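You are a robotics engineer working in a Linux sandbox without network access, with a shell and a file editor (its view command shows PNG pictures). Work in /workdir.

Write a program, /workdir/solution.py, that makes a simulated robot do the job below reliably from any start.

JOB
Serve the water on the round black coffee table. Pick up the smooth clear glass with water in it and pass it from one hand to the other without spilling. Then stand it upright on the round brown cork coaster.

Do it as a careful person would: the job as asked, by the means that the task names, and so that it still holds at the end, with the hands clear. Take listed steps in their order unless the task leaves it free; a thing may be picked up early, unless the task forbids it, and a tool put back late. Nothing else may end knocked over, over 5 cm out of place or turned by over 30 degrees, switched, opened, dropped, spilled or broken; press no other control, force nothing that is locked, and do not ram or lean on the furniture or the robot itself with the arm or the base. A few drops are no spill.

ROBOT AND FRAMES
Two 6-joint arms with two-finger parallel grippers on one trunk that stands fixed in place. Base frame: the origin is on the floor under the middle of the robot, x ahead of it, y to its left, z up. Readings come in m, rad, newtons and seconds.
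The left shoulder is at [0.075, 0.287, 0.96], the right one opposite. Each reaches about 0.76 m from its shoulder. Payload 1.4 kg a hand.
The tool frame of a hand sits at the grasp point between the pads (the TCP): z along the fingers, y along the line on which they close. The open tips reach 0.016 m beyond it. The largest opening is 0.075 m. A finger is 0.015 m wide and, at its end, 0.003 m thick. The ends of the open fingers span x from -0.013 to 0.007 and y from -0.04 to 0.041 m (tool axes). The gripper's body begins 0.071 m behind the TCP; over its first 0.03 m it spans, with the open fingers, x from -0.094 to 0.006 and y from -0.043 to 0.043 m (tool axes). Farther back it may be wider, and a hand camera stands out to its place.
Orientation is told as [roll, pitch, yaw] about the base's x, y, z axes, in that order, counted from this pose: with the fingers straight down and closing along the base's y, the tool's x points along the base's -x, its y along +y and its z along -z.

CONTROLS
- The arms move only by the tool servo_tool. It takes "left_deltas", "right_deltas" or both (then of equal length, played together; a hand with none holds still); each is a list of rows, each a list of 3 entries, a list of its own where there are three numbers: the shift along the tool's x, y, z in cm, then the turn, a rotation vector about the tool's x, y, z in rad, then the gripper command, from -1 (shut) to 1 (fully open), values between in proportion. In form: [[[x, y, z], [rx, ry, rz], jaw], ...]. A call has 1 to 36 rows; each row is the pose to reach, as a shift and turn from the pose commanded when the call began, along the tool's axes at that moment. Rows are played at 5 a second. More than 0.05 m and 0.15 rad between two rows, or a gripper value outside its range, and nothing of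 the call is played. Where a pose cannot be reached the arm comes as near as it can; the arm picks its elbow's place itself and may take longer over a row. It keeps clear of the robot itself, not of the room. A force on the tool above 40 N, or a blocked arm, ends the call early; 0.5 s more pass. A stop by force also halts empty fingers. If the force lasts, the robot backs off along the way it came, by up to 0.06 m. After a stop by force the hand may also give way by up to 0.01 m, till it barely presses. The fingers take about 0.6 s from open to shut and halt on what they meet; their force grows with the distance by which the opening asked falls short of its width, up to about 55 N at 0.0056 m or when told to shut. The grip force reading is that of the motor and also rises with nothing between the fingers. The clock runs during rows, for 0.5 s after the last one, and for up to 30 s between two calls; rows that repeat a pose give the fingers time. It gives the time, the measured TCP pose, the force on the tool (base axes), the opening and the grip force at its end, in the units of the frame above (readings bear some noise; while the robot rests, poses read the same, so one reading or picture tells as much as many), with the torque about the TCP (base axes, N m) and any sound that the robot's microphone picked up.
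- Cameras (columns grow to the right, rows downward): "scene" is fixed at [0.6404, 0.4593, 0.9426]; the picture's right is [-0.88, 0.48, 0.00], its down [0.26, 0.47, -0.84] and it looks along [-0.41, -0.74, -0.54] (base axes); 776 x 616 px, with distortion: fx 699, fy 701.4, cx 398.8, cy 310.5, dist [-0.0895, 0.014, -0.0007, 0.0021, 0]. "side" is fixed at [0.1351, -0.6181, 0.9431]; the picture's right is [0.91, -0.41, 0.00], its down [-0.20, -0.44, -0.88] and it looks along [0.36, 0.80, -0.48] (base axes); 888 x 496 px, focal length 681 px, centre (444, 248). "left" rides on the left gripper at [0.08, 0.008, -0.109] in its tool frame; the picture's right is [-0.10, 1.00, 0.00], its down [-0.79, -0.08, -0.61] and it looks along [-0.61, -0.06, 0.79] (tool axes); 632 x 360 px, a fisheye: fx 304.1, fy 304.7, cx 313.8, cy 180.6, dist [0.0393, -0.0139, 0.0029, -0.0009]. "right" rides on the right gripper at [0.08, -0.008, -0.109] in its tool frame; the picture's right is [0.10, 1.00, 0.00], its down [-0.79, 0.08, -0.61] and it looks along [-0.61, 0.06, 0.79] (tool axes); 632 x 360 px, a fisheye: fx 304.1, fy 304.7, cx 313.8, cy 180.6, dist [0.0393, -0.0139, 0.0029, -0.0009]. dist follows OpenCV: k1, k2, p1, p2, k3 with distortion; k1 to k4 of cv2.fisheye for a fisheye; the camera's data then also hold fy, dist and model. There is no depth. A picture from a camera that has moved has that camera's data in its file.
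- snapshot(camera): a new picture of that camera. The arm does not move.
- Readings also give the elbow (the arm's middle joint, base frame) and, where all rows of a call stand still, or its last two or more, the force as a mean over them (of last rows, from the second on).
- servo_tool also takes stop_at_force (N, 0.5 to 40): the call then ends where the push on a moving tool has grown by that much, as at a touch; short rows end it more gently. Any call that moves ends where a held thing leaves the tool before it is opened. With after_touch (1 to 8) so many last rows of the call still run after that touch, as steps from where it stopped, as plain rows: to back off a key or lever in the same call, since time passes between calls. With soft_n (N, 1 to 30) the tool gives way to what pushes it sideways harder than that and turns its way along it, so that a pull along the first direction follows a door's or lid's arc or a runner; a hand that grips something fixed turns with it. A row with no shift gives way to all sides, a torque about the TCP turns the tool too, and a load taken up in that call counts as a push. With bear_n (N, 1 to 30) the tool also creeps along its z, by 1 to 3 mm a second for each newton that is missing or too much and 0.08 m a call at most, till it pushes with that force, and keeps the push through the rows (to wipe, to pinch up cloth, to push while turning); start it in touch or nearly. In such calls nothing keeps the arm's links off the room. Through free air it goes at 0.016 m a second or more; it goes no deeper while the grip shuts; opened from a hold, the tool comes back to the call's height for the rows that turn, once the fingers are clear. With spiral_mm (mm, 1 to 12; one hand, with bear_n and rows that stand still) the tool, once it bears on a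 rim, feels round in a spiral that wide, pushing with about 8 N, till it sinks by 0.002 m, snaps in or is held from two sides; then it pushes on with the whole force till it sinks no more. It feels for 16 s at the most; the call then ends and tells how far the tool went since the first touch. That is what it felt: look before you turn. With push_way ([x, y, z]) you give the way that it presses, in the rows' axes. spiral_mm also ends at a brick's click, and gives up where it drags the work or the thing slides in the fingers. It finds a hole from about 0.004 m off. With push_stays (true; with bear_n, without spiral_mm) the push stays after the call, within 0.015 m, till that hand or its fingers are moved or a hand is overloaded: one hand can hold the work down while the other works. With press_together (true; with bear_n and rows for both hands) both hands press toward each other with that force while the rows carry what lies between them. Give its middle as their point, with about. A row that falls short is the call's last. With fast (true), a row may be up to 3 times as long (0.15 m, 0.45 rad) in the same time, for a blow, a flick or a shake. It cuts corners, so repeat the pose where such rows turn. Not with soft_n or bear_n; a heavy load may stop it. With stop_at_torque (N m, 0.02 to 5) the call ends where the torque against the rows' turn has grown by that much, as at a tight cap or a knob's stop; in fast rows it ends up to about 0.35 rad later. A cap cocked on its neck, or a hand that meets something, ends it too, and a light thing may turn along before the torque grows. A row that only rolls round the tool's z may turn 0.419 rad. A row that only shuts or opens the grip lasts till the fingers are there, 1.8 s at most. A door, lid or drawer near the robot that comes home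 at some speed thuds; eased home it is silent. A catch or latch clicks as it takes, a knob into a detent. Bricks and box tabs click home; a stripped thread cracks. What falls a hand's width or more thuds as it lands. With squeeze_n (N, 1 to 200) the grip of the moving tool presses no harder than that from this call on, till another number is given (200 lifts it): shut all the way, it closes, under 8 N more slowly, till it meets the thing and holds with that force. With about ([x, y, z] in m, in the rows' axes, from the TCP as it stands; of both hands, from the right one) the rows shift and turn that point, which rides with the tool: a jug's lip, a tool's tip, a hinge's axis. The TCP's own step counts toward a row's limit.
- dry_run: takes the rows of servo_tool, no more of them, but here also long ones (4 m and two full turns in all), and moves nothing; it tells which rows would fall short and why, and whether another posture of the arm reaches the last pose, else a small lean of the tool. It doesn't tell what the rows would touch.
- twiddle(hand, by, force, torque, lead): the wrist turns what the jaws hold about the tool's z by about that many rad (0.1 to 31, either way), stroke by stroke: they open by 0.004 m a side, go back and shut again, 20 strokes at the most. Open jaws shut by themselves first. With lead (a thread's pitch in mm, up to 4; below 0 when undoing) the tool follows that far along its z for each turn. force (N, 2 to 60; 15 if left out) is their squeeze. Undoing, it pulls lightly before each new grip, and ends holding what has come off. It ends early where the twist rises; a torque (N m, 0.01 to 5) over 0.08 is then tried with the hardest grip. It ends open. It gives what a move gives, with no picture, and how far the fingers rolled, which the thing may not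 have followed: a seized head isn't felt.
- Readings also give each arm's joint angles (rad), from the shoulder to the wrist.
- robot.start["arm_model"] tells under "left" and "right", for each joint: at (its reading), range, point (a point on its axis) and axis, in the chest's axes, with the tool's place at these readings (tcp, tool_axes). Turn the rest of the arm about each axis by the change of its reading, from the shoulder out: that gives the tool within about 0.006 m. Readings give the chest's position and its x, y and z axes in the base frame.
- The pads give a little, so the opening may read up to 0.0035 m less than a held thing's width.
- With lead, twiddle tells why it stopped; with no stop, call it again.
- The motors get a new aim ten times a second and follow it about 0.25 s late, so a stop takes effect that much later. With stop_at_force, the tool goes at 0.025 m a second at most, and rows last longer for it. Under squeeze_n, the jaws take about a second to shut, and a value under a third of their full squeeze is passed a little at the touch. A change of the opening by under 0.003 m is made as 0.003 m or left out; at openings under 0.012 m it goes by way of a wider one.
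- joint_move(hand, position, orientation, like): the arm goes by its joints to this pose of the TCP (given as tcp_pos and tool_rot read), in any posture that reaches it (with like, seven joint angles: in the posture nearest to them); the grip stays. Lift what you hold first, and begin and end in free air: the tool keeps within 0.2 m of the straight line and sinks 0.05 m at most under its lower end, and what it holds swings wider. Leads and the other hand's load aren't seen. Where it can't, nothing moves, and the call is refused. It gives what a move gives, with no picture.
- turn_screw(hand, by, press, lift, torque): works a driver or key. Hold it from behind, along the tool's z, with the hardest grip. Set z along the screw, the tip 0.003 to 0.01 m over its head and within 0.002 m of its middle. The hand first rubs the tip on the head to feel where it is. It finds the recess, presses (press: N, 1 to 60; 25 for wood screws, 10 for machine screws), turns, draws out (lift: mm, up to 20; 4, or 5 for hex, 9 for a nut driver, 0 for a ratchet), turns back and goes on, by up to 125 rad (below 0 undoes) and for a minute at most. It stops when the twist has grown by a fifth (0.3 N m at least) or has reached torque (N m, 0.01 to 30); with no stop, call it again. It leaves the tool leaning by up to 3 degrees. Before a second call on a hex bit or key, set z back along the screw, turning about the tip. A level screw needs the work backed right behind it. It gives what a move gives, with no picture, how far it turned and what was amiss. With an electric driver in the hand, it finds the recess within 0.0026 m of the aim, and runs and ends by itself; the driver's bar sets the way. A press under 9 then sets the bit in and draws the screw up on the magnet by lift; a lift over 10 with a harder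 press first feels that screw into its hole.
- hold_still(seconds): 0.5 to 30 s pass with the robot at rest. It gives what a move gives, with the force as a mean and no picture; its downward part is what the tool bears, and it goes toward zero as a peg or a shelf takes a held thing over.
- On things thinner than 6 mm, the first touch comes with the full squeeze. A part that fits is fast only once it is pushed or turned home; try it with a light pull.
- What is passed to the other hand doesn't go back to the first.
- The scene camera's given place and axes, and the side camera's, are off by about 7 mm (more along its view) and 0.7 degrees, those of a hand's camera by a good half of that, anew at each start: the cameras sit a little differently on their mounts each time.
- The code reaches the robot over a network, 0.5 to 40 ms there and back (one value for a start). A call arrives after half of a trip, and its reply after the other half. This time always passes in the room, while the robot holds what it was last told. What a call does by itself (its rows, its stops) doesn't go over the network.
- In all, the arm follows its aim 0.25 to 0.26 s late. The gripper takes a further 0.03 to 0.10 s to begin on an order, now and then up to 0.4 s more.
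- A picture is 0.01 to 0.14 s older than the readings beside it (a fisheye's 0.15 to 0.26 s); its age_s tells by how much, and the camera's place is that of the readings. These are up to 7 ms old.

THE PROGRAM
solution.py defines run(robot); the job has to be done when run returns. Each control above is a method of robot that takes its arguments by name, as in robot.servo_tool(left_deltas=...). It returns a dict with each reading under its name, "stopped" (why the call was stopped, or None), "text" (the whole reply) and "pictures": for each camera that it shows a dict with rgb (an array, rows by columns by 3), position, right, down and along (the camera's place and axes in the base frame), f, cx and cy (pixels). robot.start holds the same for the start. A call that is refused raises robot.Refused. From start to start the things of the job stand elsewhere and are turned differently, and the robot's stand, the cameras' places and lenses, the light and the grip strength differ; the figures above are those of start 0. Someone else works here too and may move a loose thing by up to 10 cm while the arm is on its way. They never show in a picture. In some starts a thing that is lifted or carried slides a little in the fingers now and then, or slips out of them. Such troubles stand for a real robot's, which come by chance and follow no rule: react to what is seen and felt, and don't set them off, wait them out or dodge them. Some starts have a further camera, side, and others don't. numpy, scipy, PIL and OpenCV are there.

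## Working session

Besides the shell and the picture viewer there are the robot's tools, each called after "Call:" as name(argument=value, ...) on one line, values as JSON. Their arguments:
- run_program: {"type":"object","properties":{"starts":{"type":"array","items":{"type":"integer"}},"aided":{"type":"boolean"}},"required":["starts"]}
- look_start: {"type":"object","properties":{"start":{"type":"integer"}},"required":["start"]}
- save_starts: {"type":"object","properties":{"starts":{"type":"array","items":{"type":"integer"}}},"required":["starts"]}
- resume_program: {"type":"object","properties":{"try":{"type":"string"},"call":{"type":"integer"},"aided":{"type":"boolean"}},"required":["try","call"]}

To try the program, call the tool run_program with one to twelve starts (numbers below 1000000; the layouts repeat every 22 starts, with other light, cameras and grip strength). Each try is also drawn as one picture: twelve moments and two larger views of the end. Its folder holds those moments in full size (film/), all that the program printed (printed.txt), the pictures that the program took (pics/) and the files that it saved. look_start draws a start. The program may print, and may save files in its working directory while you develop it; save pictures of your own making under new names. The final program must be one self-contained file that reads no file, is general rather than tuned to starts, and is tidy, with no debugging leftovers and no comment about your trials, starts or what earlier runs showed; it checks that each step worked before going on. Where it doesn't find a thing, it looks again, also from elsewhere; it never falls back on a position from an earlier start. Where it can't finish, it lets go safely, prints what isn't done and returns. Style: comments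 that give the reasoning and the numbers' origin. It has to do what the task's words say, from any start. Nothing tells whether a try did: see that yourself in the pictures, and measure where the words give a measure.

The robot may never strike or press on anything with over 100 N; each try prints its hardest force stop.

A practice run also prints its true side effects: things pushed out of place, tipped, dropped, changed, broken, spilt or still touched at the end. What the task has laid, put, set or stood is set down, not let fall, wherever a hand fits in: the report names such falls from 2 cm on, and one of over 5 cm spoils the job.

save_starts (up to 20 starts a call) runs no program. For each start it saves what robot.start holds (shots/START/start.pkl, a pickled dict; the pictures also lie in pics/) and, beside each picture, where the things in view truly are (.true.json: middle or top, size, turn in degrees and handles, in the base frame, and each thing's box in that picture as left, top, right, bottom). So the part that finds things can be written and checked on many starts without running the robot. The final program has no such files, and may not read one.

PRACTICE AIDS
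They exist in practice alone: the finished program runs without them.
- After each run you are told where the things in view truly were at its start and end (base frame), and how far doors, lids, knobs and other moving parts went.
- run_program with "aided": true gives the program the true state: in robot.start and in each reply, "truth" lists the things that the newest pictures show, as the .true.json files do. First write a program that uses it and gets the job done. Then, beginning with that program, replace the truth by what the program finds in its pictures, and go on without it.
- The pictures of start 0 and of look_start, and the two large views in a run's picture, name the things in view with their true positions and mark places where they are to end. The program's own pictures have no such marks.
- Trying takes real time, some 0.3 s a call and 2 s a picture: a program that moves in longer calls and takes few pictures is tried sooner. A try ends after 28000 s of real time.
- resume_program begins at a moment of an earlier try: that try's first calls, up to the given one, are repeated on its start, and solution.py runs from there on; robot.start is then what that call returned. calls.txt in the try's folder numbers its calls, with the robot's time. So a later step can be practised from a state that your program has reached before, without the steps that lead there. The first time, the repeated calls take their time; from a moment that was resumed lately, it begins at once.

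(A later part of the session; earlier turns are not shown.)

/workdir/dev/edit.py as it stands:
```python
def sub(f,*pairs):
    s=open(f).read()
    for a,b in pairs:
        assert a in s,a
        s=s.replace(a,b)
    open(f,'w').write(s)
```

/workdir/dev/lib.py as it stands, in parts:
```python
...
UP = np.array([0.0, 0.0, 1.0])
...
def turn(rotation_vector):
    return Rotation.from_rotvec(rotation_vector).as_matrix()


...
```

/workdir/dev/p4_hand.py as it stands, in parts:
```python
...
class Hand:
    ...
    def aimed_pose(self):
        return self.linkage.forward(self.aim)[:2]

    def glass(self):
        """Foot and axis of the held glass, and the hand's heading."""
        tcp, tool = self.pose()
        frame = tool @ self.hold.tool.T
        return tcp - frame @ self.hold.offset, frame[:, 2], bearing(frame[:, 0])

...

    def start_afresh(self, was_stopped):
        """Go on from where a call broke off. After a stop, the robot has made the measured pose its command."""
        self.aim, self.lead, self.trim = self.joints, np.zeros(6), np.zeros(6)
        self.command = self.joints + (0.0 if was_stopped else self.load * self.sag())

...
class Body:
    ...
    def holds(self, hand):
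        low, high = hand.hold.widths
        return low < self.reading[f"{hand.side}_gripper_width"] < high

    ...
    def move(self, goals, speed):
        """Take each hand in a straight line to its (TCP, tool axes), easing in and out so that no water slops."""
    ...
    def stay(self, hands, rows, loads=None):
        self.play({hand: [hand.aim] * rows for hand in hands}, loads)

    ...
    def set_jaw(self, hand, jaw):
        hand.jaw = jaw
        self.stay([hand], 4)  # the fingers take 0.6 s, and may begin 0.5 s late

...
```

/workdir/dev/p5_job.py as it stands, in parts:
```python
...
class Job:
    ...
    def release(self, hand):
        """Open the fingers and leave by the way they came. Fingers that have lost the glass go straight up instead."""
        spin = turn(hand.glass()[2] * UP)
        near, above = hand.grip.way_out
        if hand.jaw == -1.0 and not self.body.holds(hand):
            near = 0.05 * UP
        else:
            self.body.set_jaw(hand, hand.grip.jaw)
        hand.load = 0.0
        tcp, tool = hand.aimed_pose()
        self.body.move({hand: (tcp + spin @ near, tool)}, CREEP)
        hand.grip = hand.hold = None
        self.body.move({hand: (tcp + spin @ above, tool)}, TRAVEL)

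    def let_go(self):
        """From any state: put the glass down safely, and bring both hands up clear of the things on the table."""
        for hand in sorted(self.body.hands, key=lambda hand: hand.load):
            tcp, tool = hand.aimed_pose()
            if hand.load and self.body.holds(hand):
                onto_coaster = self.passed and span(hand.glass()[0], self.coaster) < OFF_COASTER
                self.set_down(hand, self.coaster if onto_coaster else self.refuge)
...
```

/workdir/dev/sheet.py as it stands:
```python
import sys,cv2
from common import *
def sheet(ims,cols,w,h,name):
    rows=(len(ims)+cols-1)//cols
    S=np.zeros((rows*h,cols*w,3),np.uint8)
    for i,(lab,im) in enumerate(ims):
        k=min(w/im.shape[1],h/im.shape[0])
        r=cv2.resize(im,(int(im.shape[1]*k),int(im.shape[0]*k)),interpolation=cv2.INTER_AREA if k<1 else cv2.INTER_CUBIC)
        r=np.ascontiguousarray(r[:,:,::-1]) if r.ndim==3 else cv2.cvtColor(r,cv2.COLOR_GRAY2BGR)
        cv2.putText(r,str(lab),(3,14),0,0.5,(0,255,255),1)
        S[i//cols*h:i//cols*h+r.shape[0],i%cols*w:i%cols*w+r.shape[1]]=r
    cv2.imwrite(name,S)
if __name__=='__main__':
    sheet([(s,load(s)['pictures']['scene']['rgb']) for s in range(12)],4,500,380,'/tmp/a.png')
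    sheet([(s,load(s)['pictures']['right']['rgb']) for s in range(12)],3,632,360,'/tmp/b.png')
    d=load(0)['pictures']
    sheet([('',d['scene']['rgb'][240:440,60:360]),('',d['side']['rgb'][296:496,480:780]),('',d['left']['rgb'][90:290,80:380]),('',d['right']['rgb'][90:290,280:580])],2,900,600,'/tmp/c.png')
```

```bash
cd /workdir/dev; python an5.py 022_start269 36 84; python an5.py 022_start269 140 195; cat an7.py; cat shows3.py
```

```text
      ## standing [-0.5  0.5  3.4] [0.9 0.1] 0.41
      ## sideways 0.5
 39  42.8 o_on>pick_up>move>send |r [  43    1  -19] ln 70.1 rl -0.1 w 75.0 e [  -0   -1   -0] t 0 gap 0 
 40  43.8 on>pick_up>settle>send |r [  43   -1  -18] ln 70.0 rl  0.2 w 75.0 e [  -0    1   -1] t 0 gap 0 
 41  44.7 on>pick_up>settle>send |r [  44   -3  -16] ln 69.4 rl  0.4 w 75.0 e [  -2    3   -3] t 0 gap 0 
 42  47.9 _up>close_on>move>send |r [   8   -0  -19] ln 69.7 rl -0.3 w 75.0 e [  -0    1    0] t 0 gap 0 
 43  49.2 >close_on>set_jaw>send |r [   7   -2  -19] ln 70.0 rl -0.2 w 72.0 e [  -0    1    0] t 0 gap 0 
 44  50.8 k_up>shift_weight>send |r [   7   -1  -21] ln 70.1 rl -0.2 w 72.0 e [   1    1    2] t 0 gap 0 
 45  52.7 o_on>pick_up>move>send |r [   5    0  -21] ln 69.2 rl  0.7 w 72.0 e [  -3    5   -5] t 2 gap 33 
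 46  53.6 on>pick_up>settle>send |r [   6    2  -23] ln 70.3 rl -0.2 w 72.0 e [   0   -1    2] t 0 gap 38 
 47  54.6 on>pick_up>settle>send |r [   6    2  -22] ln 70.3 rl -0.2 w 72.0 e [   2   -2    2] t 0 gap 39 
 48  55.6 _on>pick_up>watch>look |r [   6    2  -22] ln 70.3 rl -0.2 w 72.0 e [   2   -2    2] t 0 gap 39 
      ## watch right [-2.1 -0.6 -0.6] [-0.4  0.9 -0. ] 0.32 gap 41
      ## coaster [0. 0. 0.] 0.56
      ## pass 0.07 [0.432 0.014 0.431] 75.0 25.0
 53  64.0 s_over>carry>move>send |r [   2   -3  -22] ln 70.3 rl -0.4 w 72.0 e [   1   -2    2] t 0 gap 39 
 54  65.0 _over>carry>watch>look |r [   2   -3  -23] ln 70.3 rl -0.5 w 72.0 e [   2   -3    2] t 0 gap 39 
      ## watch right [-4.2 -0.8 -1.1] [0.3 0.1 0. ] 0.32 gap 42
      ## coaster [0. 0. 0.] 0.48
 59  69.3 s_over>carry>move>send |r [   2   -4  -23] ln 70.6 rl -0.5 w 72.0 e [   2   -4    3] t 4 gap 40 
 60  70.4 _over>carry>watch>look |r [   2   -4  -23] ln 70.6 rl -0.5 w 72.0 e [   2   -4    3] t 4 gap 40 
      ## watch right [-7.6 -1.2 -3.6] [0.7 4.1 0. ] 0.33 gap 41
      ## coaster [0. 0. 0.] 0.59
 65  74.7 s_over>carry>move>send |r [  -1   -4  -25] ln 70.4 rl -0.3 w 72.0 e [   0   -3    2] t 4 gap 39 
 66  75.8 _over>carry>watch>look |r [  -1   -4  -25] ln 70.4 rl -0.3 w 72.0 e [   0   -3    2] t 4 gap 39 
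      ## watch right [-10.5  -0.4  -5.9] [2.3 3.6 0.1] 0.29 gap 39
      ## coaster [0. 0. 0.] 0.6
 71  79.2 >pass_over>settle>send |r [  -1   -4  -25] ln 70.3 rl -0.7 w 72.0 e [   2   -1    2] t 4 gap 39 
 72  80.1 >pass_over>settle>send |r [   0   -2  -24] ln 69.9 rl  0.3 w 72.0 e [  -0   -1   -1] t 4 gap 38 
 73  83.5 on>pass_over>move>send |r [   0   -2  -24] ln 69.9 rl  0.3 w 72.0 e [  -0   -1   -1] t 4 gap 38 
 74  85.6 on>pass_over>move>send |r [   0   -2  -24] ln 69.9 rl  0.3 w 72.0 e [  -0   -1   -1] |l [   5  -26  -96] ln 25.0 rl  0.2 w 34.0 e [  -1   -1    0] t 4 gap 38 
 75  86.5 >pass_over>settle>send |r [   0   -2  -24] ln 69.9 rl  0.3 w 72.0 e [  -0   -1   -1] |l [   4  -27  -96] ln 24.9 rl -0.2 w 34.0 e [   0    0    0] t 4 gap 38 
 76  87.5 >pass_over>settle>send |r [   0   -2  -24] ln 69.9 rl  0.3 w 72.0 e [  -0   -1   -1] |l [   4  -26  -96] ln 25.1 rl  0.1 w 34.0 e [   0   -0   -0] t 4 gap 38 
 77  88.5 n>pass_over>watch>look |r [   0   -2  -24] ln 69.9 rl  0.3 w 72.0 e [  -0   -1   -1] |l [   4  -26  -96] ln 25.1 rl  0.1 w 34.0 e [   0   -0   -0] t 4 gap 38 
      ## watch right [-8.  -0.8 -2.9] [1.2 3.1 0. ] 0.22 gap 40
      ## coaster [0. 0. 0.] 0.67
 82  92.2 on>pass_over>move>send |r [   0   -2  -24] ln 69.9 rl  0.3 w 72.0 e [  -0   -1   -1] |l [   7  -30  -96] ln 24.5 rl  0.0 w 34.0 e [  -3    1   -3] t 4 gap 38 
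 83  97.0 ver>close_on>move>send |r [   0   -3  -24] ln 69.7 rl  0.4 w 72.0 e [  -1   -0   -1] |l [   2  -30  -42] ln 25.3 rl -0.2 w 34.0 e [   2    1    2] t 4 gap 37 
 84  98.5 >close_on>set_jaw>send |r [  -3   -3  -23] ln 70.3 rl -1.2 w 71.8 e [   3   -6    2] |l [  -2  -33  -37] ln 26.4 rl -1.3 w  6.4 e [   9    3    2] t 7 gap 42 
      ## standing [ 0.4  0.  -0.2] [-0.1  0.7] 0.41
      ## sideways 5.0
144 180.5 o_on>pick_up>move>send |r [  38   -5  -20] ln 70.2 rl  0.1 w 75.0 e [   1    0    1] t 0 gap 0 
145 181.5 on>pick_up>settle>send |r [  40   -4  -19] ln 69.9 rl  0.1 w 75.0 e [  -0   -1    0] t 0 gap 0 
146 182.4 on>pick_up>settle>send |r [  40   -3  -20] ln 70.1 rl -0.1 w 75.0 e [  -0   -2    1] t 0 gap 0 
147 185.6 _up>close_on>move>send |r [   8   -6  -21] ln 70.1 rl  0.3 w 75.0 e [   2    1    2] t 0 gap 0 
148 187.1 >close_on>set_jaw>send |r [   8   -7  -21] ln 70.3 rl  0.4 w 73.6 e [   2    1    2] t 0 gap 0 
149 188.7 k_up>shift_weight>send |r [   7   -7  -22] ln 70.6 rl -0.3 w 73.6 e [   3   -1    3] t 1 gap 0 
150 190.6 o_on>pick_up>move>send |r [   7   -5  -22] ln 70.1 rl  0.3 w 73.6 e [   1    2   -1] t 0 gap 36 
151 191.6 on>pick_up>settle>send |r [   9   -3  -23] ln 70.1 rl -0.6 w 73.6 e [  -1   -2    1] t 1 gap 37 
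152 192.5 on>pick_up>settle>send |r [   8   -5  -21] ln 70.0 rl -0.1 w 73.6 e [   1    0    0] t 1 gap 38 
153 193.5 _on>pick_up>watch>look |r [   8   -5  -21] ln 70.0 rl -0.1 w 73.6 e [   1    0    0] t 1 gap 38 
      ## watch right [ 5.  -2.6 -1.9] [ 1.4 -1.4 -0. ] 0.35 gap 39
      ## coaster [0. 0. 0.] 0.6
      ## pass 0.04 [ 0.477 -0.031  0.431] 75.0 25.0
158 199.6 s_over>carry>move>send |r [  13   -3  -23] ln 70.3 rl -0.4 w 72.2 e [   2   -4    3] t 1 gap 41 
159 200.6 _over>carry>watch>look |r [  13   -3  -23] ln 70.3 rl -0.4 w 72.2 e [   2   -4    3] t 1 gap 41 
      ## watch right [10.7 -1.3 -3.6] [ 0.6 -1.2 -0. ] 0.35 gap 42
      ## coaster [0. 0. 0.] 0.55
164 203.2 >pass_over>settle>send |r [  14   -3  -23] ln 70.2 rl -0.2 w 72.2 e [  -0   -1    1] t 1 gap 38 
165 204.1 >pass_over>settle>send |r [  11   -5  -23] ln 70.1 rl  0.0 w 72.2 e [   1    2   -0] t 1 gap 37 
166 207.3 on>pass_over>move>send |r [  11   -5  -24] ln 70.1 rl  0.0 w 72.2 e [   1    2   -0] t 1 gap 36 
167 209.4 on>pass_over>move>send |r [  11   -5  -24] ln 70.1 rl  0.0 w 72.2 e [   1    2   -0] |l [   7  -37  -97] ln 24.9 rl -0.2 w 33.9 e [  -2    0   -2] t 1 gap 36 
168 210.3 >pass_over>settle>send |r [  11   -4  -24] ln 70.1 rl  0.0 w 72.2 e [   1    2   -0] |l [   4  -37  -99] ln 25.1 rl  0.1 w 33.9 e [   1    0    0] t 1 gap 36 
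169 211.3 >pass_over>settle>send |r [  11   -4  -24] ln 70.1 rl  0.0 w 72.2 e [   1    2   -0] |l [   5  -37  -99] ln 25.0 rl -0.3 w 33.9 e [   0    0   -0] t 1 gap 36 
170 212.3 n>pass_over>watch>look |r [  11   -4  -24] ln 70.0 rl  0.1 w 72.2 e [   1    2   -1] |l [   5  -37  -99] ln 25.0 rl -0.3 w 33.9 e [   0    0   -0] t 1 gap 36 
      ## watch right [10.6 -9.5 -1.9] [-0.9 -1.6  0. ] 0.28 gap 39
      ## coaster [ 0. -3.  0.] 0.45
175 216.3 on>pass_over>move>send |r [  11   -4  -24] ln 70.0 rl  0.1 w 72.2 e [   1    2   -1] |l [  -1  -36 -100] ln 25.1 rl -0.1 w 33.9 e [  -1   -1   -0] t 1 gap 36 
176 221.0 ver>close_on>move>send |r [  12   -5  -23] ln 69.9 rl  0.3 w 72.2 e [   0    3   -2] |l [  -1  -37  -40] ln 24.6 rl  0.0 w 33.9 e [  -2    0   -0] t 1 gap 36 
177 222.6 >close_on>set_jaw>send |r [  10   -5  -23] ln 70.2 rl -0.2 w 72.2 e [   1    2   -0] |l [  -2  -38  -37] ln 24.8 rl  0.1 w  6.9 e [  -1    1   -2] t 7 gap 37 
178 223.6 n>pass_over>watch>look |r [  10   -5  -23] ln 70.2 rl -0.2 w 72.2 e [   1    2   -0] |l [  -2  -38  -37] ln 24.8 rl  0.1 w  6.9 e [  -1    1   -2] t 7 gap 37 
      ## watch right [18.4 -0.6 -1.6] [  5.3 -10.3  -0.5] 0.23 gap 42
      ## coaster [0. 0. 0.] 0.51
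183 227.7 over>shift_weight>send |r [  11   -5  -22] ln 70.0 rl -0.2 w 72.2 e [   0    3   -2] |l [  -3  -39  -37] ln 25.0 rl -0.1 w  6.9 e [  -0    1   -2] t 7 gap 37 
184 229.9 r>release>set_jaw>send |r [  10   -5  -23] ln 70.0 rl -0.2 w 75.0 e [   1    3   -2] |l [  -3  -39  -38] ln 25.0 rl  0.1 w  6.9 e [  -0    2   -2] t 7 gap 36 
185 233.7 over>release>move>send |r [  58   -6  -20] ln 69.7 rl  0.7 w 75.0 e [  -2    4   -5] |l [  -2  -38  -38] ln 24.9 rl -0.0 w  6.9 e [  -0    1   -2] t 7 gap 36 
186 236.2 over>release>move>send |l [  -2  -38  -38] ln 24.9 rl -0.0 w  6.9 e [  -0    1   -2] t 7 gap 36 
187 239.0 on>pass_over>move>send |l [  -2  -38  -38] ln 24.9 rl -0.0 w  6.9 e [  -0    1   -2] t 7 gap 36 
188 240.0 n>pass_over>watch>look |l [  -2  -38  -38] ln 24.9 rl -0.0 w  6.9 e [  -0    1   -2] t 7 gap 36 
      ## watch left [-0.9  1.7  3.6] [6.7 1.1 0.1] 0.4 gap 42
      ## coaster [0. 3. 0.] 0.66
193 245.5 >serve>carry>move>send |l [  -1  -38  -38] ln 24.5 rl -0.2 w  6.9 e [  -3    0   -4] t 7 gap 30 
194 246.6 serve>carry>watch>look |l [  -1  -38  -38] ln 24.5 rl -0.2 w  6.9 e [  -3    0   -4] t 7 gap 30 
from an5 import *
import os
for r in sorted(os.listdir('../runs')):
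    if not any(r.startswith(a) for a in sys.argv[1:]) or not os.path.exists(f'../runs/{r}/log.pkl'): continue
    L=logof(r);base=None
    for m,kw,d,t in L:
        if m in('servo_tool','hold_still'): last=d;tag=t;lk=kw
        if t=='state' and 'pass_over' in tag:
            out=[]
            for cal in (1,0):
                P={s:Linkage(L[0][2],s,cal*kw[s]['err'][6:]).forward(read_joints(last,s))[:2] for s in SIDES}
                g='right' ; o='left'
                c=P[g][0]+P[g][1]@[-.094,0,-.071]
                out.append(1000*(c-P[o][0])@P[o][1])
                if cal: gp=P[g][0];ln=np.degrees(np.arccos(-P[g][1][2,2]))
            if g+'_deltas' in lk: base=gp
            if 'close_on' in tag: print(r,tag.split('>')[-2],'true',out[0],'read',out[1],'defl',1000*(gp-base),'lean %.1f'%ln,tr(last) and tr(last)['tilt'])
from an5 import *
r=sys.argv[1];L=logof(r);n=0;ims=[];lo,hi=map(int,sys.argv[2:4]);st=L[0][2];cams={c:Camera(st,c) for c in st['pictures']}
for m,kw,d,t in L:
    if m not in('note','start'): n+=1
    if m in('servo_tool','hold_still'): last=d
    if m=='note' and t=='state': S=kw
    if m=='snapshot' and lo<=n<=hi:
        c=kw['camera'];im=bright(d['pictures'][c]['rgb'],.6)
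        if c not in SIDES:
            p=min((read_pose(last,s)[0] for s in SIDES),key=lambda p:p[2]);u=project(d['pictures'][c],p+.02*UP).astype(int)+400
            im=np.pad(im,((400,400),(400,400),(0,0)))[u[1]-150:u[1]+150,u[0]-200:u[0]+200]
        else: im=im[:,76:556]
        if im.size: ims.append((f'{n} {c}',im))
k=1 if len(ims)>8 else 1.0
sheet(ims,len(cams),480,360,'/tmp/a.png')
```

```bash
cd /workdir/dev; cat p2_rims.py p3_fit.py; cat build.sh wrap.py edit.py
```

```text
# ---------------------------------------------------------------------------------------------- finding things
# Each picture is redrawn as a map of a level plane. Only what truly lies in that plane falls on the same cells
# from every camera, so circles of a known radius and height stand out once the pictures' votes are added up.

Vessel = namedtuple("Vessel", "top radius votes")  # an upright cylinder: the middle of its rim, and how sure it is

# Measured rims: height over the table, radius, and the least votes (a flawless ring in every picture gets 1;
# clutter gets about 0.1). Height and radius together tell the smooth clear glass from the others.
RIMS = [(0.1185, RIM_RADIUS, 0.16),  # the clear glass on the table
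        (0.1245, RIM_RADIUS, 0.16),  # the clear glass on the coaster
        (0.122, 0.0445, 0.14),       # the ribbed, tinted glasses, whose rims are the faintest
        (0.078, 0.0315, 0.25)]       # the paper cups


def plane_grid(centre, half, cell):
    steps = np.arange(-half, half + cell / 2, cell)
    return centre + np.stack([*np.meshgrid(steps, steps), np.zeros((len(steps),) * 2)], -1)


def peak(grid, votes):
    index = np.unravel_index(votes.argmax(), votes.shape)
    return grid[index].copy(), votes[index]


def ring_kernel(radius, width):
    """Weights on a ring (sizes in cells), and the angle of each cell about its middle."""
    steps = np.arange(-int(radius + 3 * width), int(radius + 3 * width) + 1)
    x, y = np.meshgrid(steps, steps)
    ring = np.exp(-0.5 * ((np.hypot(x, y) - radius) / width) ** 2)
    return (ring / ring.sum()).astype(np.float32), np.arctan2(y, x).astype(np.float32)


def gather(image, kernel):
    return cv2.filter2D(image, -1, kernel, borderType=cv2.BORDER_CONSTANT)


def pooled(ballots):
    """The mean votes of the pictures that have a place in view. One or two alone cannot tell a circle's height."""
    votes, seen = np.sum(ballots, 0)
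    return votes / np.maximum(seen, 0.6 * len(ballots))


def ridge_field(image, floor):
    """Per pixel, the direction across a thin light line as (cos, sin) of the doubled angle; fades under `floor`."""
    down, right = np.gradient(image)
    (down_down, down_right), right_right = np.gradient(down), np.gradient(right, axis=1)
    field = np.dstack([down_down - right_right, -2 * down_right]) * (down_down + right_right < 0)[..., None]
    return field / (np.linalg.norm(field, axis=-1, keepdims=True) + floor)


def disc_votes(view, grid, radius, blur):
    """For each cell: how much warmer (red over blue) a disc round it is than outside, and how much is in view."""
    cell = grid[0, 1, 0] - grid[0, 0, 0]
    pixels = view.project(grid)
    seen = view.inside(pixels).astype(np.float32)
    warmth = np.clip(blurred(view.rgb[..., 0] - view.rgb[..., 2], 1.0), 15, 55) / 40  # table below, cork above
    image = blurred(sample(warmth, pixels), blur / cell)
    down, right = np.gradient(image) * seen * np.float32(np.sqrt(2 * np.pi) * blur / cell)
    ring, angle = ring_kernel(radius / cell, 0.7)
    return -gather(right, ring * np.cos(angle)) - gather(down, ring * np.sin(angle)), gather(seen, ring)


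def find_table(views):
    """The middle of the table top, anywhere in front of the robot. The blur allows for the cameras' errors."""
    grid = plane_grid(np.array([0.55, 0.0, TABLE_TOP]), 0.7, 0.008)
    return peak(grid, -np.mean([disc_votes(view, grid, TABLE_RADIUS, 0.016)[0] for view in views], 0))[0]


def find_coaster(views, table, blur=0.004):
    """The middle of the coaster's top, and its votes."""
    grid = plane_grid(at_height(table, COASTER_TOP), TABLE_RADIUS + 0.02, 0.003)
    votes = pooled([disc_votes(view, grid, COASTER_RADIUS, blur) for view in views])
    return peak(grid, votes * (span(grid, table) < TABLE_RADIUS - 0.02))


def rim_votes(view, grid, radius):
    """For each cell: how much of a thin light ring shows round it, and how much of that ring is in view."""
    cell = grid[0, 1, 0] - grid[0, 0, 0]
    pixels = view.project(grid)
    # Green and blue leave the warm floor and the cork dark; the logarithm takes out the exposure.
    image = blurred(np.log(view.rgb[..., 1] + view.rgb[..., 2] + 20), 0.7)
    seen = view.inside(pixels).astype(np.float32)
    field = ridge_field(blurred(sample(image, pixels), 0.7), 0.015) * seen[..., None]
    ring, angle = ring_kernel(radius / cell, 0.6)
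    votes = gather(field[..., 0], ring * np.cos(2 * angle)) + gather(field[..., 1], ring * np.sin(2 * angle))
    return votes, gather(seen, ring)


def find_vessels(views, table):
    """All glasses and cups that stand on the table, the surest first."""
    rims = []
    for height, radius, least in RIMS:
        grid = plane_grid(table + height * UP, TABLE_RADIUS + 0.02, 0.0015)
        votes = pooled([rim_votes(view, grid, radius) for view in views])
        for _ in range(3):
            rim = Vessel(peak(grid, votes)[0], radius, votes.max())
            votes[span(grid, rim.top) < 0.05] = 0
            if rim.votes > least and span(rim.top, table) < TABLE_RADIUS:
                rims.append(rim)
    return distinct(sorted(rims, key=lambda rim: -rim.votes))


def distinct(vessels):
    """No two vessels can stand less than a cup's width apart: of such, keep the first."""
    kept = []
    for vessel in vessels:
        if all(span(vessel.top, other.top) > 0.06 for other in kept):
            kept.append(vessel)
    return kept


# --------------------------------------------------------------------------------------- the pose of the glass

# The measured outline of the clear glass: depth under the rim, radius.
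PROFILE = np.array([(0.0, 0.0362), (0.012, GLASS_RADIUS), (0.03, GLASS_RADIUS), (0.068, 0.0345), (0.1, 0.0315),
                    (0.116, FOOT_RADIUS)])


def outline_fields(view):
    """Directions across edges and across thin lines, as doubled angles. Glass is faint, so contrast counts little."""
    image = blurred(np.log(view.rgb + 20), 1.0)
    down, right = np.gradient(image, axis=(0, 1))
    edges = np.dstack([(right ** 2 - down ** 2).sum(-1), (2 * right * down).sum(-1)])
    edges /= np.linalg.norm(edges, axis=-1, keepdims=True) + 0.001
    # The rim is lighter than a dark background and darker than a light one: take its distance from the median.
    lines = np.abs(image - np.log(cv2.medianBlur(view.data["rgb"], 13) + np.float32(20))).sum(-1)
    return edges, ridge_field(blurred(lines, 1.3), 0.006)


def agreement(view, field, lines):
    """How well each line in space runs along the field's edges, from -1 to 1."""
    pixels = view.project(lines)
    x, y = np.moveaxis(unit(np.diff(pixels, axis=1)), -1, 0)
    middles = (pixels[:, 1:] + pixels[:, :-1]) / 2
    found = sample(field, middles)
    return ((found[..., 0] * (y * y - x * x) - found[..., 1] * 2 * x * y) * view.inside(middles)).mean(1)


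def glass_lines(eye, rims, axes):
    """For many poses of the glass: its rim, its two side outlines and the front of its foot, as seen from `eye`."""
    rims, axes = rims[:, None], axes[:, None]
    height = np.sum((eye - rims) * axes, -1, keepdims=True)
    toward = eye - rims - height * axes
    distance = np.linalg.norm(toward, axis=-1, keepdims=True)
    toward = toward / distance
    across = np.cross(axes, toward)

    def at(depth, radius, angle):
        return rims - depth * axes + radius * (np.cos(angle) * toward + np.sin(angle) * across)

    depths = np.linspace(0.002, 0.112, 15)[:, None]
    radii = np.interp(depths, *PROFILE.T)
    taper = -np.gradient(radii, depths[:, 0], axis=0)
    grazing = np.arccos(np.clip((radii + taper * (height + depths)) / distance, -1, 1))
    return (at(0.0, RIM_RADIUS, np.linspace(-np.pi, np.pi, 41)[:, None]), at(depths, radii, grazing),
            at(depths, radii, -grazing), at(*PROFILE[-1], np.linspace(-1.1, 1.1, 9)[:, None]))


def fit_glass(views, rim, axis, low, high, tilt):
    """The middle of the rim, the axis and the score (1 at best) of the pose that fits the pictures best.

    It is sought from rim + low to rim + high and within `tilt` of the axis, by differential evolution on ever
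    sharper pictures, since reflections and things behind the glass make many false peaks.
    """
    def poses(guesses):
        return guesses[..., :3], unit(np.insert(guesses[..., 3:], 2, 1.0, axis=-1))

    def score(guesses, fields):
        total = 0.0
        for view, (edges, ridges) in zip(views, fields):
            ring, one_wall, other_wall, foot = glass_lines(view.position, *poses(guesses))
            total += (0.5 * agreement(view, ridges, ring) + 0.2 * agreement(view, edges, one_wall)  # by their lengths
                      + 0.2 * agreement(view, edges, other_wall) + 0.1 * agreement(view, edges, foot))
        return total / len(views)

    rng = np.random.default_rng(0)
    low, high = np.r_[rim + low, axis[:2] - tilt], np.r_[rim + high, axis[:2] + tilt]
    sharp = [outline_fields(view) for view in views]
    guesses = rng.uniform(low, high, (3000, 5))
    for blur, count in ((3.5, 200), (2.0, 100), (0.8, 50)):
        fields = [[blurred(field, blur) for field in pair] for pair in sharp]
        scores = score(guesses, fields)
        best = np.argsort(-scores)[:count]
        guesses, scores = guesses[best], scores[best]
        for _ in range(15):
            one, other = guesses[rng.integers(count, size=(2, count))]
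            leaders = guesses[np.argsort(-scores)[rng.integers(count // 5, size=count)]]
            bred = np.clip(guesses + rng.uniform(0.2, 0.9, (count, 1)) * (leaders - guesses + one - other), low, high)
            bred_scores = score(bred, fields)
            guesses[bred_scores > scores] = bred[bred_scores > scores]
            scores = np.maximum(bred_scores, scores)
    return *poses(guesses[scores.argmax()]), scores.max()
#!/bin/sh
cd /workdir/dev
cat p1_base.py p2_rims.py p3_fit.py p4_hand.py p5_job.py > lib.py
if [ "$1" = final ]; then grep -v '#DEV' lib.py > ../solution.py; else cat lib.py wrap.py > ../solution.py; fi
echo "def note(*a,**k): pass
dbg=print" >> lib.py
python -m py_compile ../solution.py


import pickle as _pickle, time as _time, traceback as _tb
_LOG = []
class _Robot:
    def __init__(s, r):
        s._r = r; s.start = r.start; s.Refused = r.Refused; _LOG.clear(); _LOG.append(('start', {}, r.start, ''))
    def __getattr__(s, name):
        def call(**kw):
            d = getattr(s._r, name)(**kw)
            _LOG.append((name, kw, d, '>'.join(f.name for f in _tb.extract_stack()[-8:-1])))
            return d
        return call
def note(tag, **kw): _LOG.append(('note', kw, {}, tag))
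import builtins as _b, io as _io
def dbg(*a, **k):
    f = _io.StringIO(); _b.print(*a, **k, file=f); _LOG.append(('note', {'text': f.getvalue()}, {}, 'print'))
def print(*a, **k):
    dbg(*a, **k); _b.print(sum(x[0] != 'note' for x in _LOG) - 1, *a, **k)
_run = run
def run(robot):
    t = _time.process_time()
    try: _run(_Robot(robot))
    finally:
        _pickle.dump(_LOG, open('log.pkl', 'wb'))
        print('cpu %.0f' % (_time.process_time() - t))
def sub(f,*pairs):
    s=open(f).read()
    for a,b in pairs:
        assert a in s,a
        s=s.replace(a,b)
    open(f,'w').write(s)
```

```bash
cd /workdir/dev; cat > /tmp/e.py <<'E'
import sys;sys.path.insert(0,'/workdir/dev')
from edit import sub
sub('p4_hand.py',
('''    def start_afresh(self, was_stopped):
        """Go on from where a call broke off. After a stop, the robot has made the measured pose its command."""
        self.aim, self.lead, self.trim = self.joints, np.zeros(6), np.zeros(6)
''','''    def slacken(self):
        """Aim at where the arm is, so that it pushes on nothing."""
        self.aim, self.lead, self.trim = self.joints, np.zeros(6), np.zeros(6)

    def start_afresh(self, was_stopped):
        """Go on from where a call broke off. After a stop, the robot has made the measured pose its command."""
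        self.slacken()
'''))
sub('p5_job.py',
('''        spin = turn(hand.glass()[2] * UP)
        near, above = hand.grip.way_out
        if hand.jaw == -1.0 and not self.body.holds(hand):
            near = 0.05 * UP
        else:
            self.body.set_jaw(hand, hand.grip.jaw)
        hand.load = 0.0
        tcp, tool = hand.aimed_pose()
        self.body.move(''','''        tcp, tool = hand.aimed_pose()
        spin = turn(hand.glass()[2] * UP)
        near, above = hand.grip.way_out
        hand.load = 0.0
        if hand.jaw == -1.0 and not self.body.holds(hand):
            near = 0.05 * UP
        else:
            hand.slacken()  # an arm under strain would spring as the fingers open
            self.body.stay([hand], 2)
            self.body.set_jaw(hand, hand.grip.jaw)
        self.body.move('''))
E
python /tmp/e.py && ./build.sh
```

```text
(no output)
```

Call:
run_program(starts=[258,269,270,271,272,273,274,275], aided=true)

```text
start 258: the program ran to its end; ended at 163 s after 141 calls; force stops 0; side effects: none; picture: runs/023_start258/film.png
truly, at the start (base frame, m): used clear glass middle [0.615, -0.091, 0.484], turned 130.0 degrees; coaster middle [0.503, 0.069, 0.428], turned -142.0 degrees; used paper cup middle [0.684, 0.15, 0.464], turned 10.0 degrees; used amber glass middle [0.728, -0.115, 0.486], turned 45.0 degrees
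truly, at the end (base frame, m): used clear glass middle [0.506, 0.07, 0.49], turned 151.0 degrees; coaster middle [0.504, 0.069, 0.428], turned -142.0 degrees; used paper cup middle [0.684, 0.15, 0.464], turned 10.0 degrees; used amber glass middle [0.728, -0.115, 0.486], turned 45.0 degrees; used smoked glass middle [0.818, 0.109, 0.486], turned 45.0 degrees
141 Done: the glass was passed from hand to hand and stands on the coaster.
141 cpu 39

start 269: the program ran to its end; ended at 683 s after 548 calls; force stops 0; side effects: none; picture: runs/023_start269/film.png
truly, at the start (base frame, m): used clear glass middle [0.527, -0.155, 0.484], turned -103.0 degrees; coaster middle [0.395, -0.073, 0.428], turned 76.0 degrees; used amber glass middle [0.616, -0.227, 0.486], turned 45.0 degrees; used paper cup middle [0.572, 0.038, 0.464], turned 10.0 degrees; used paper cup middle [0.704, -0.105, 0.464], turned 165.0 degrees; round coffee table middle [0.571, -0.096, 0.212], turned 45.0 degrees; used smoked glass middle [0.707, -0.003, 0.486], turned 45.0 degrees
truly, at the end (base frame, m): used clear glass middle [0.394, -0.082, 0.49], turned -146.0 degrees; coaster middle [0.393, -0.075, 0.428], turned 77.0 degrees; used paper cup middle [0.572, 0.038, 0.464], turned 10.0 degrees; used amber glass middle [0.616, -0.227, 0.486], turned 45.0 degrees; used smoked glass middle [0.707, -0.003, 0.486], turned 45.0 degrees; used paper cup middle [0.704, -0.105, 0.464], turned 165.0 degrees; round coffee table middle [0.571, -0.096, 0.212], turned 45.0 degrees
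52 Setback: the glass has slid in the right hand.
103 Setback: stopped in row 7 (right hand): the held thing left the tool; the commanded pose is now the measured one.
150 Setback: stopped in row 7 (right hand): the held thing left the tool; the commanded pose is now the measured one.
205 Setback: stopped in row 11 (right hand): the held thing left the tool; the commanded pose is now the measured one.
260 Setback: stopped in row 8 (right hand): the held thing left the tool; the commanded pose is now the measured one.
315 Setback: stopped in row 10 (right hand): the held thing left the tool; the commanded pose is now the measured one.
370 Setback: stopped in row 8 (right hand): the held thing left the tool; the commanded pose is now the measured one.
417 Setback: stopped in row 7 (right hand): the held thing left the tool; the commanded pose is now the measured one.
419 Setback: stopped in row 6 (right hand): the held thing left the tool; the commanded pose is now the measured one.
548 Done: the glass was passed from hand to hand and stands on the coaster.
548 cpu 149

start 270: the program ran to its end; ended at 163 s after 141 calls; force stops 0; side effects: none; picture: runs/023_start270/film.png
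truly, at the start (base frame, m): used clear glass middle [0.46, -0.198, 0.484], turned 93.0 degrees; coaster middle [0.488, -0.008, 0.428], turned 45.0 degrees; used paper cup middle [0.611, 0.033, 0.464], turned 10.0 degrees; used amber glass middle [0.655, -0.232, 0.486], turned 45.0 degrees; used smoked glass middle [0.746, -0.008, 0.486], turned 45.0 degrees
truly, at the end (base frame, m): used clear glass middle [0.489, -0.006, 0.49], turned 97.0 degrees; coaster middle [0.488, -0.008, 0.428], turned 45.0 degrees; used paper cup middle [0.611, 0.033, 0.464], turned 10.0 degrees; used amber glass middle [0.655, -0.232, 0.486], turned 45.0 degrees; used smoked glass middle [0.746, -0.008, 0.486], turned 45.0 degrees; used paper cup middle [0.743, -0.11, 0.464], turned 165.0 degrees; round coffee table middle [0.61, -0.101, 0.212], turned 45.0 degrees
141 Done: the glass was passed from hand to hand and stands on the coaster.
141 cpu 40

start 271: the program ran to its end; ended at 161 s after 141 calls; force stops 0; side effects: none; picture: runs/023_start271/film.png
truly, at the start (base frame, m): used clear glass middle [0.563, -0.15, 0.484], turned 148.0 degrees; coaster middle [0.492, 0.038, 0.428], turned -123.0 degrees; used amber glass middle [0.705, -0.141, 0.486], turned 45.0 degrees; used paper cup middle [0.661, 0.124, 0.464], turned 10.0 degrees
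truly, at the end (base frame, m): used clear glass middle [0.496, 0.034, 0.49], turned 159.0 degrees; coaster middle [0.492, 0.038, 0.428], turned -123.0 degrees; used paper cup middle [0.661, 0.124, 0.464], turned 10.0 degrees; used amber glass middle [0.705, -0.141, 0.486], turned 45.0 degrees; used smoked glass middle [0.796, 0.083, 0.486], turned 45.0 degrees
141 Done: the glass was passed from hand to hand and stands on the coaster.
141 cpu 40

start 272: the program ran to its end; ended at 159 s after 135 calls; force stops 0; side effects: none; picture: runs/023_start272/film.png
truly, at the start (base frame, m): used clear glass middle [0.442, -0.12, 0.484], turned -21.0 degrees; coaster middle [0.504, 0.052, 0.428], turned -45.0 degrees; used amber glass middle [0.613, -0.119, 0.486], turned 45.0 degrees; used paper cup middle [0.569, 0.146, 0.464], turned 10.0 degrees; used paper cup middle [0.701, 0.002, 0.464], turned 165.0 degrees; used smoked glass middle [0.704, 0.104, 0.486], turned 45.0 degrees; round coffee table middle [0.569, 0.011, 0.212], turned 45.0 degrees
truly, at the end (base frame, m): used clear glass middle [0.501, 0.051, 0.49], turned -59.0 degrees; coaster middle [0.505, 0.051, 0.428], turned -45.0 degrees; used paper cup middle [0.569, 0.146, 0.464], turned 10.0 degrees; used amber glass middle [0.613, -0.119, 0.486], turned 45.0 degrees; used smoked glass middle [0.704, 0.104, 0.486], turned 45.0 degrees; used paper cup middle [0.701, 0.002, 0.464], turned 165.0 degrees; round coffee table middle [0.569, 0.011, 0.212], turned 45.0 degrees
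135 Done: the glass was passed from hand to hand and stands on the coaster.
135 cpu 39

start 273: the program ran to its end; ended at 155 s after 135 calls; force stops 0; side effects: none; picture: runs/023_start273/film.png
truly, at the start (base frame, m): used clear glass middle [0.469, -0.092, 0.484], turned -37.0 degrees; coaster middle [0.526, 0.026, 0.428], turned 45.0 degrees; used amber glass middle [0.692, -0.199, 0.486], turned 45.0 degrees; used paper cup middle [0.649, 0.066, 0.464], turned 10.0 degrees
truly, at the end (base frame, m): used clear glass middle [0.532, 0.028, 0.49], turned -42.0 degrees; coaster middle [0.526, 0.025, 0.428], turned 45.0 degrees; used paper cup middle [0.649, 0.066, 0.464], turned 10.0 degrees; used amber glass middle [0.692, -0.199, 0.486], turned 45.0 degrees; used smoked glass middle [0.783, 0.025, 0.486], turned 45.0 degrees; used paper cup middle [0.78, -0.077, 0.464], turned 165.0 degrees
135 Done: the glass was passed from hand to hand and stands on the coaster.
135 cpu 38

start 274: the program ran to its end; ended at 154 s after 135 calls; force stops 0; side effects: none; picture: runs/023_start274/film.png
truly, at the start (base frame, m): used clear glass middle [0.376, -0.01, 0.484], turned 155.0 degrees; coaster middle [0.47, 0.085, 0.428], turned 48.0 degrees; used amber glass middle [0.587, -0.093, 0.486], turned 45.0 degrees; used paper cup middle [0.543, 0.172, 0.464], turned 10.0 degrees; used paper cup middle [0.675, 0.029, 0.464], turned 165.0 degrees; used smoked glass middle [0.678, 0.13, 0.486], turned 45.0 degrees; round coffee table middle [0.542, 0.037, 0.212], turned 45.0 degrees
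truly, at the end (base frame, m): used clear glass middle [0.47, 0.083, 0.49], turned 158.0 degrees; coaster middle [0.47, 0.084, 0.428], turned 48.0 degrees; used paper cup middle [0.543, 0.172, 0.464], turned 10.0 degrees; used amber glass middle [0.587, -0.093, 0.486], turned 45.0 degrees; used smoked glass middle [0.678, 0.13, 0.486], turned 45.0 degrees; used paper cup middle [0.675, 0.029, 0.464], turned 165.0 degrees; round coffee table middle [0.542, 0.037, 0.212], turned 45.0 degrees
135 Done: the glass was passed from hand to hand and stands on the coaster.
135 cpu 38

start 275: the program ran to its end; ended at 156 s after 135 calls; force stops 0; side effects: none; picture: runs/023_start275/film.png
truly, at the start (base frame, m): used clear glass middle [0.496, -0.032, 0.484], turned -134.0 degrees; coaster middle [0.434, 0.074, 0.428], turned 133.0 degrees; used amber glass middle [0.65, -0.122, 0.486], turned 45.0 degrees; used paper cup middle [0.606, 0.143, 0.464], turned 10.0 degrees; used smoked glass middle [0.741, 0.101, 0.486], turned 45.0 degrees; used paper cup middle [0.738, 0.0, 0.464], turned 165.0 degrees
truly, at the end (base frame, m): used clear glass middle [0.437, 0.069, 0.49], turned -135.0 degrees; coaster middle [0.435, 0.073, 0.428], turned 133.0 degrees; used paper cup middle [0.606, 0.143, 0.464], turned 10.0 degrees; used amber glass middle [0.65, -0.122, 0.486], turned 45.0 degrees; used smoked glass middle [0.741, 0.101, 0.486], turned 45.0 degrees; used paper cup middle [0.738, 0.0, 0.464], turned 165.0 degrees
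135 Done: the glass was passed from hand to hand and stands on the coaster.
135 cpu 38
```

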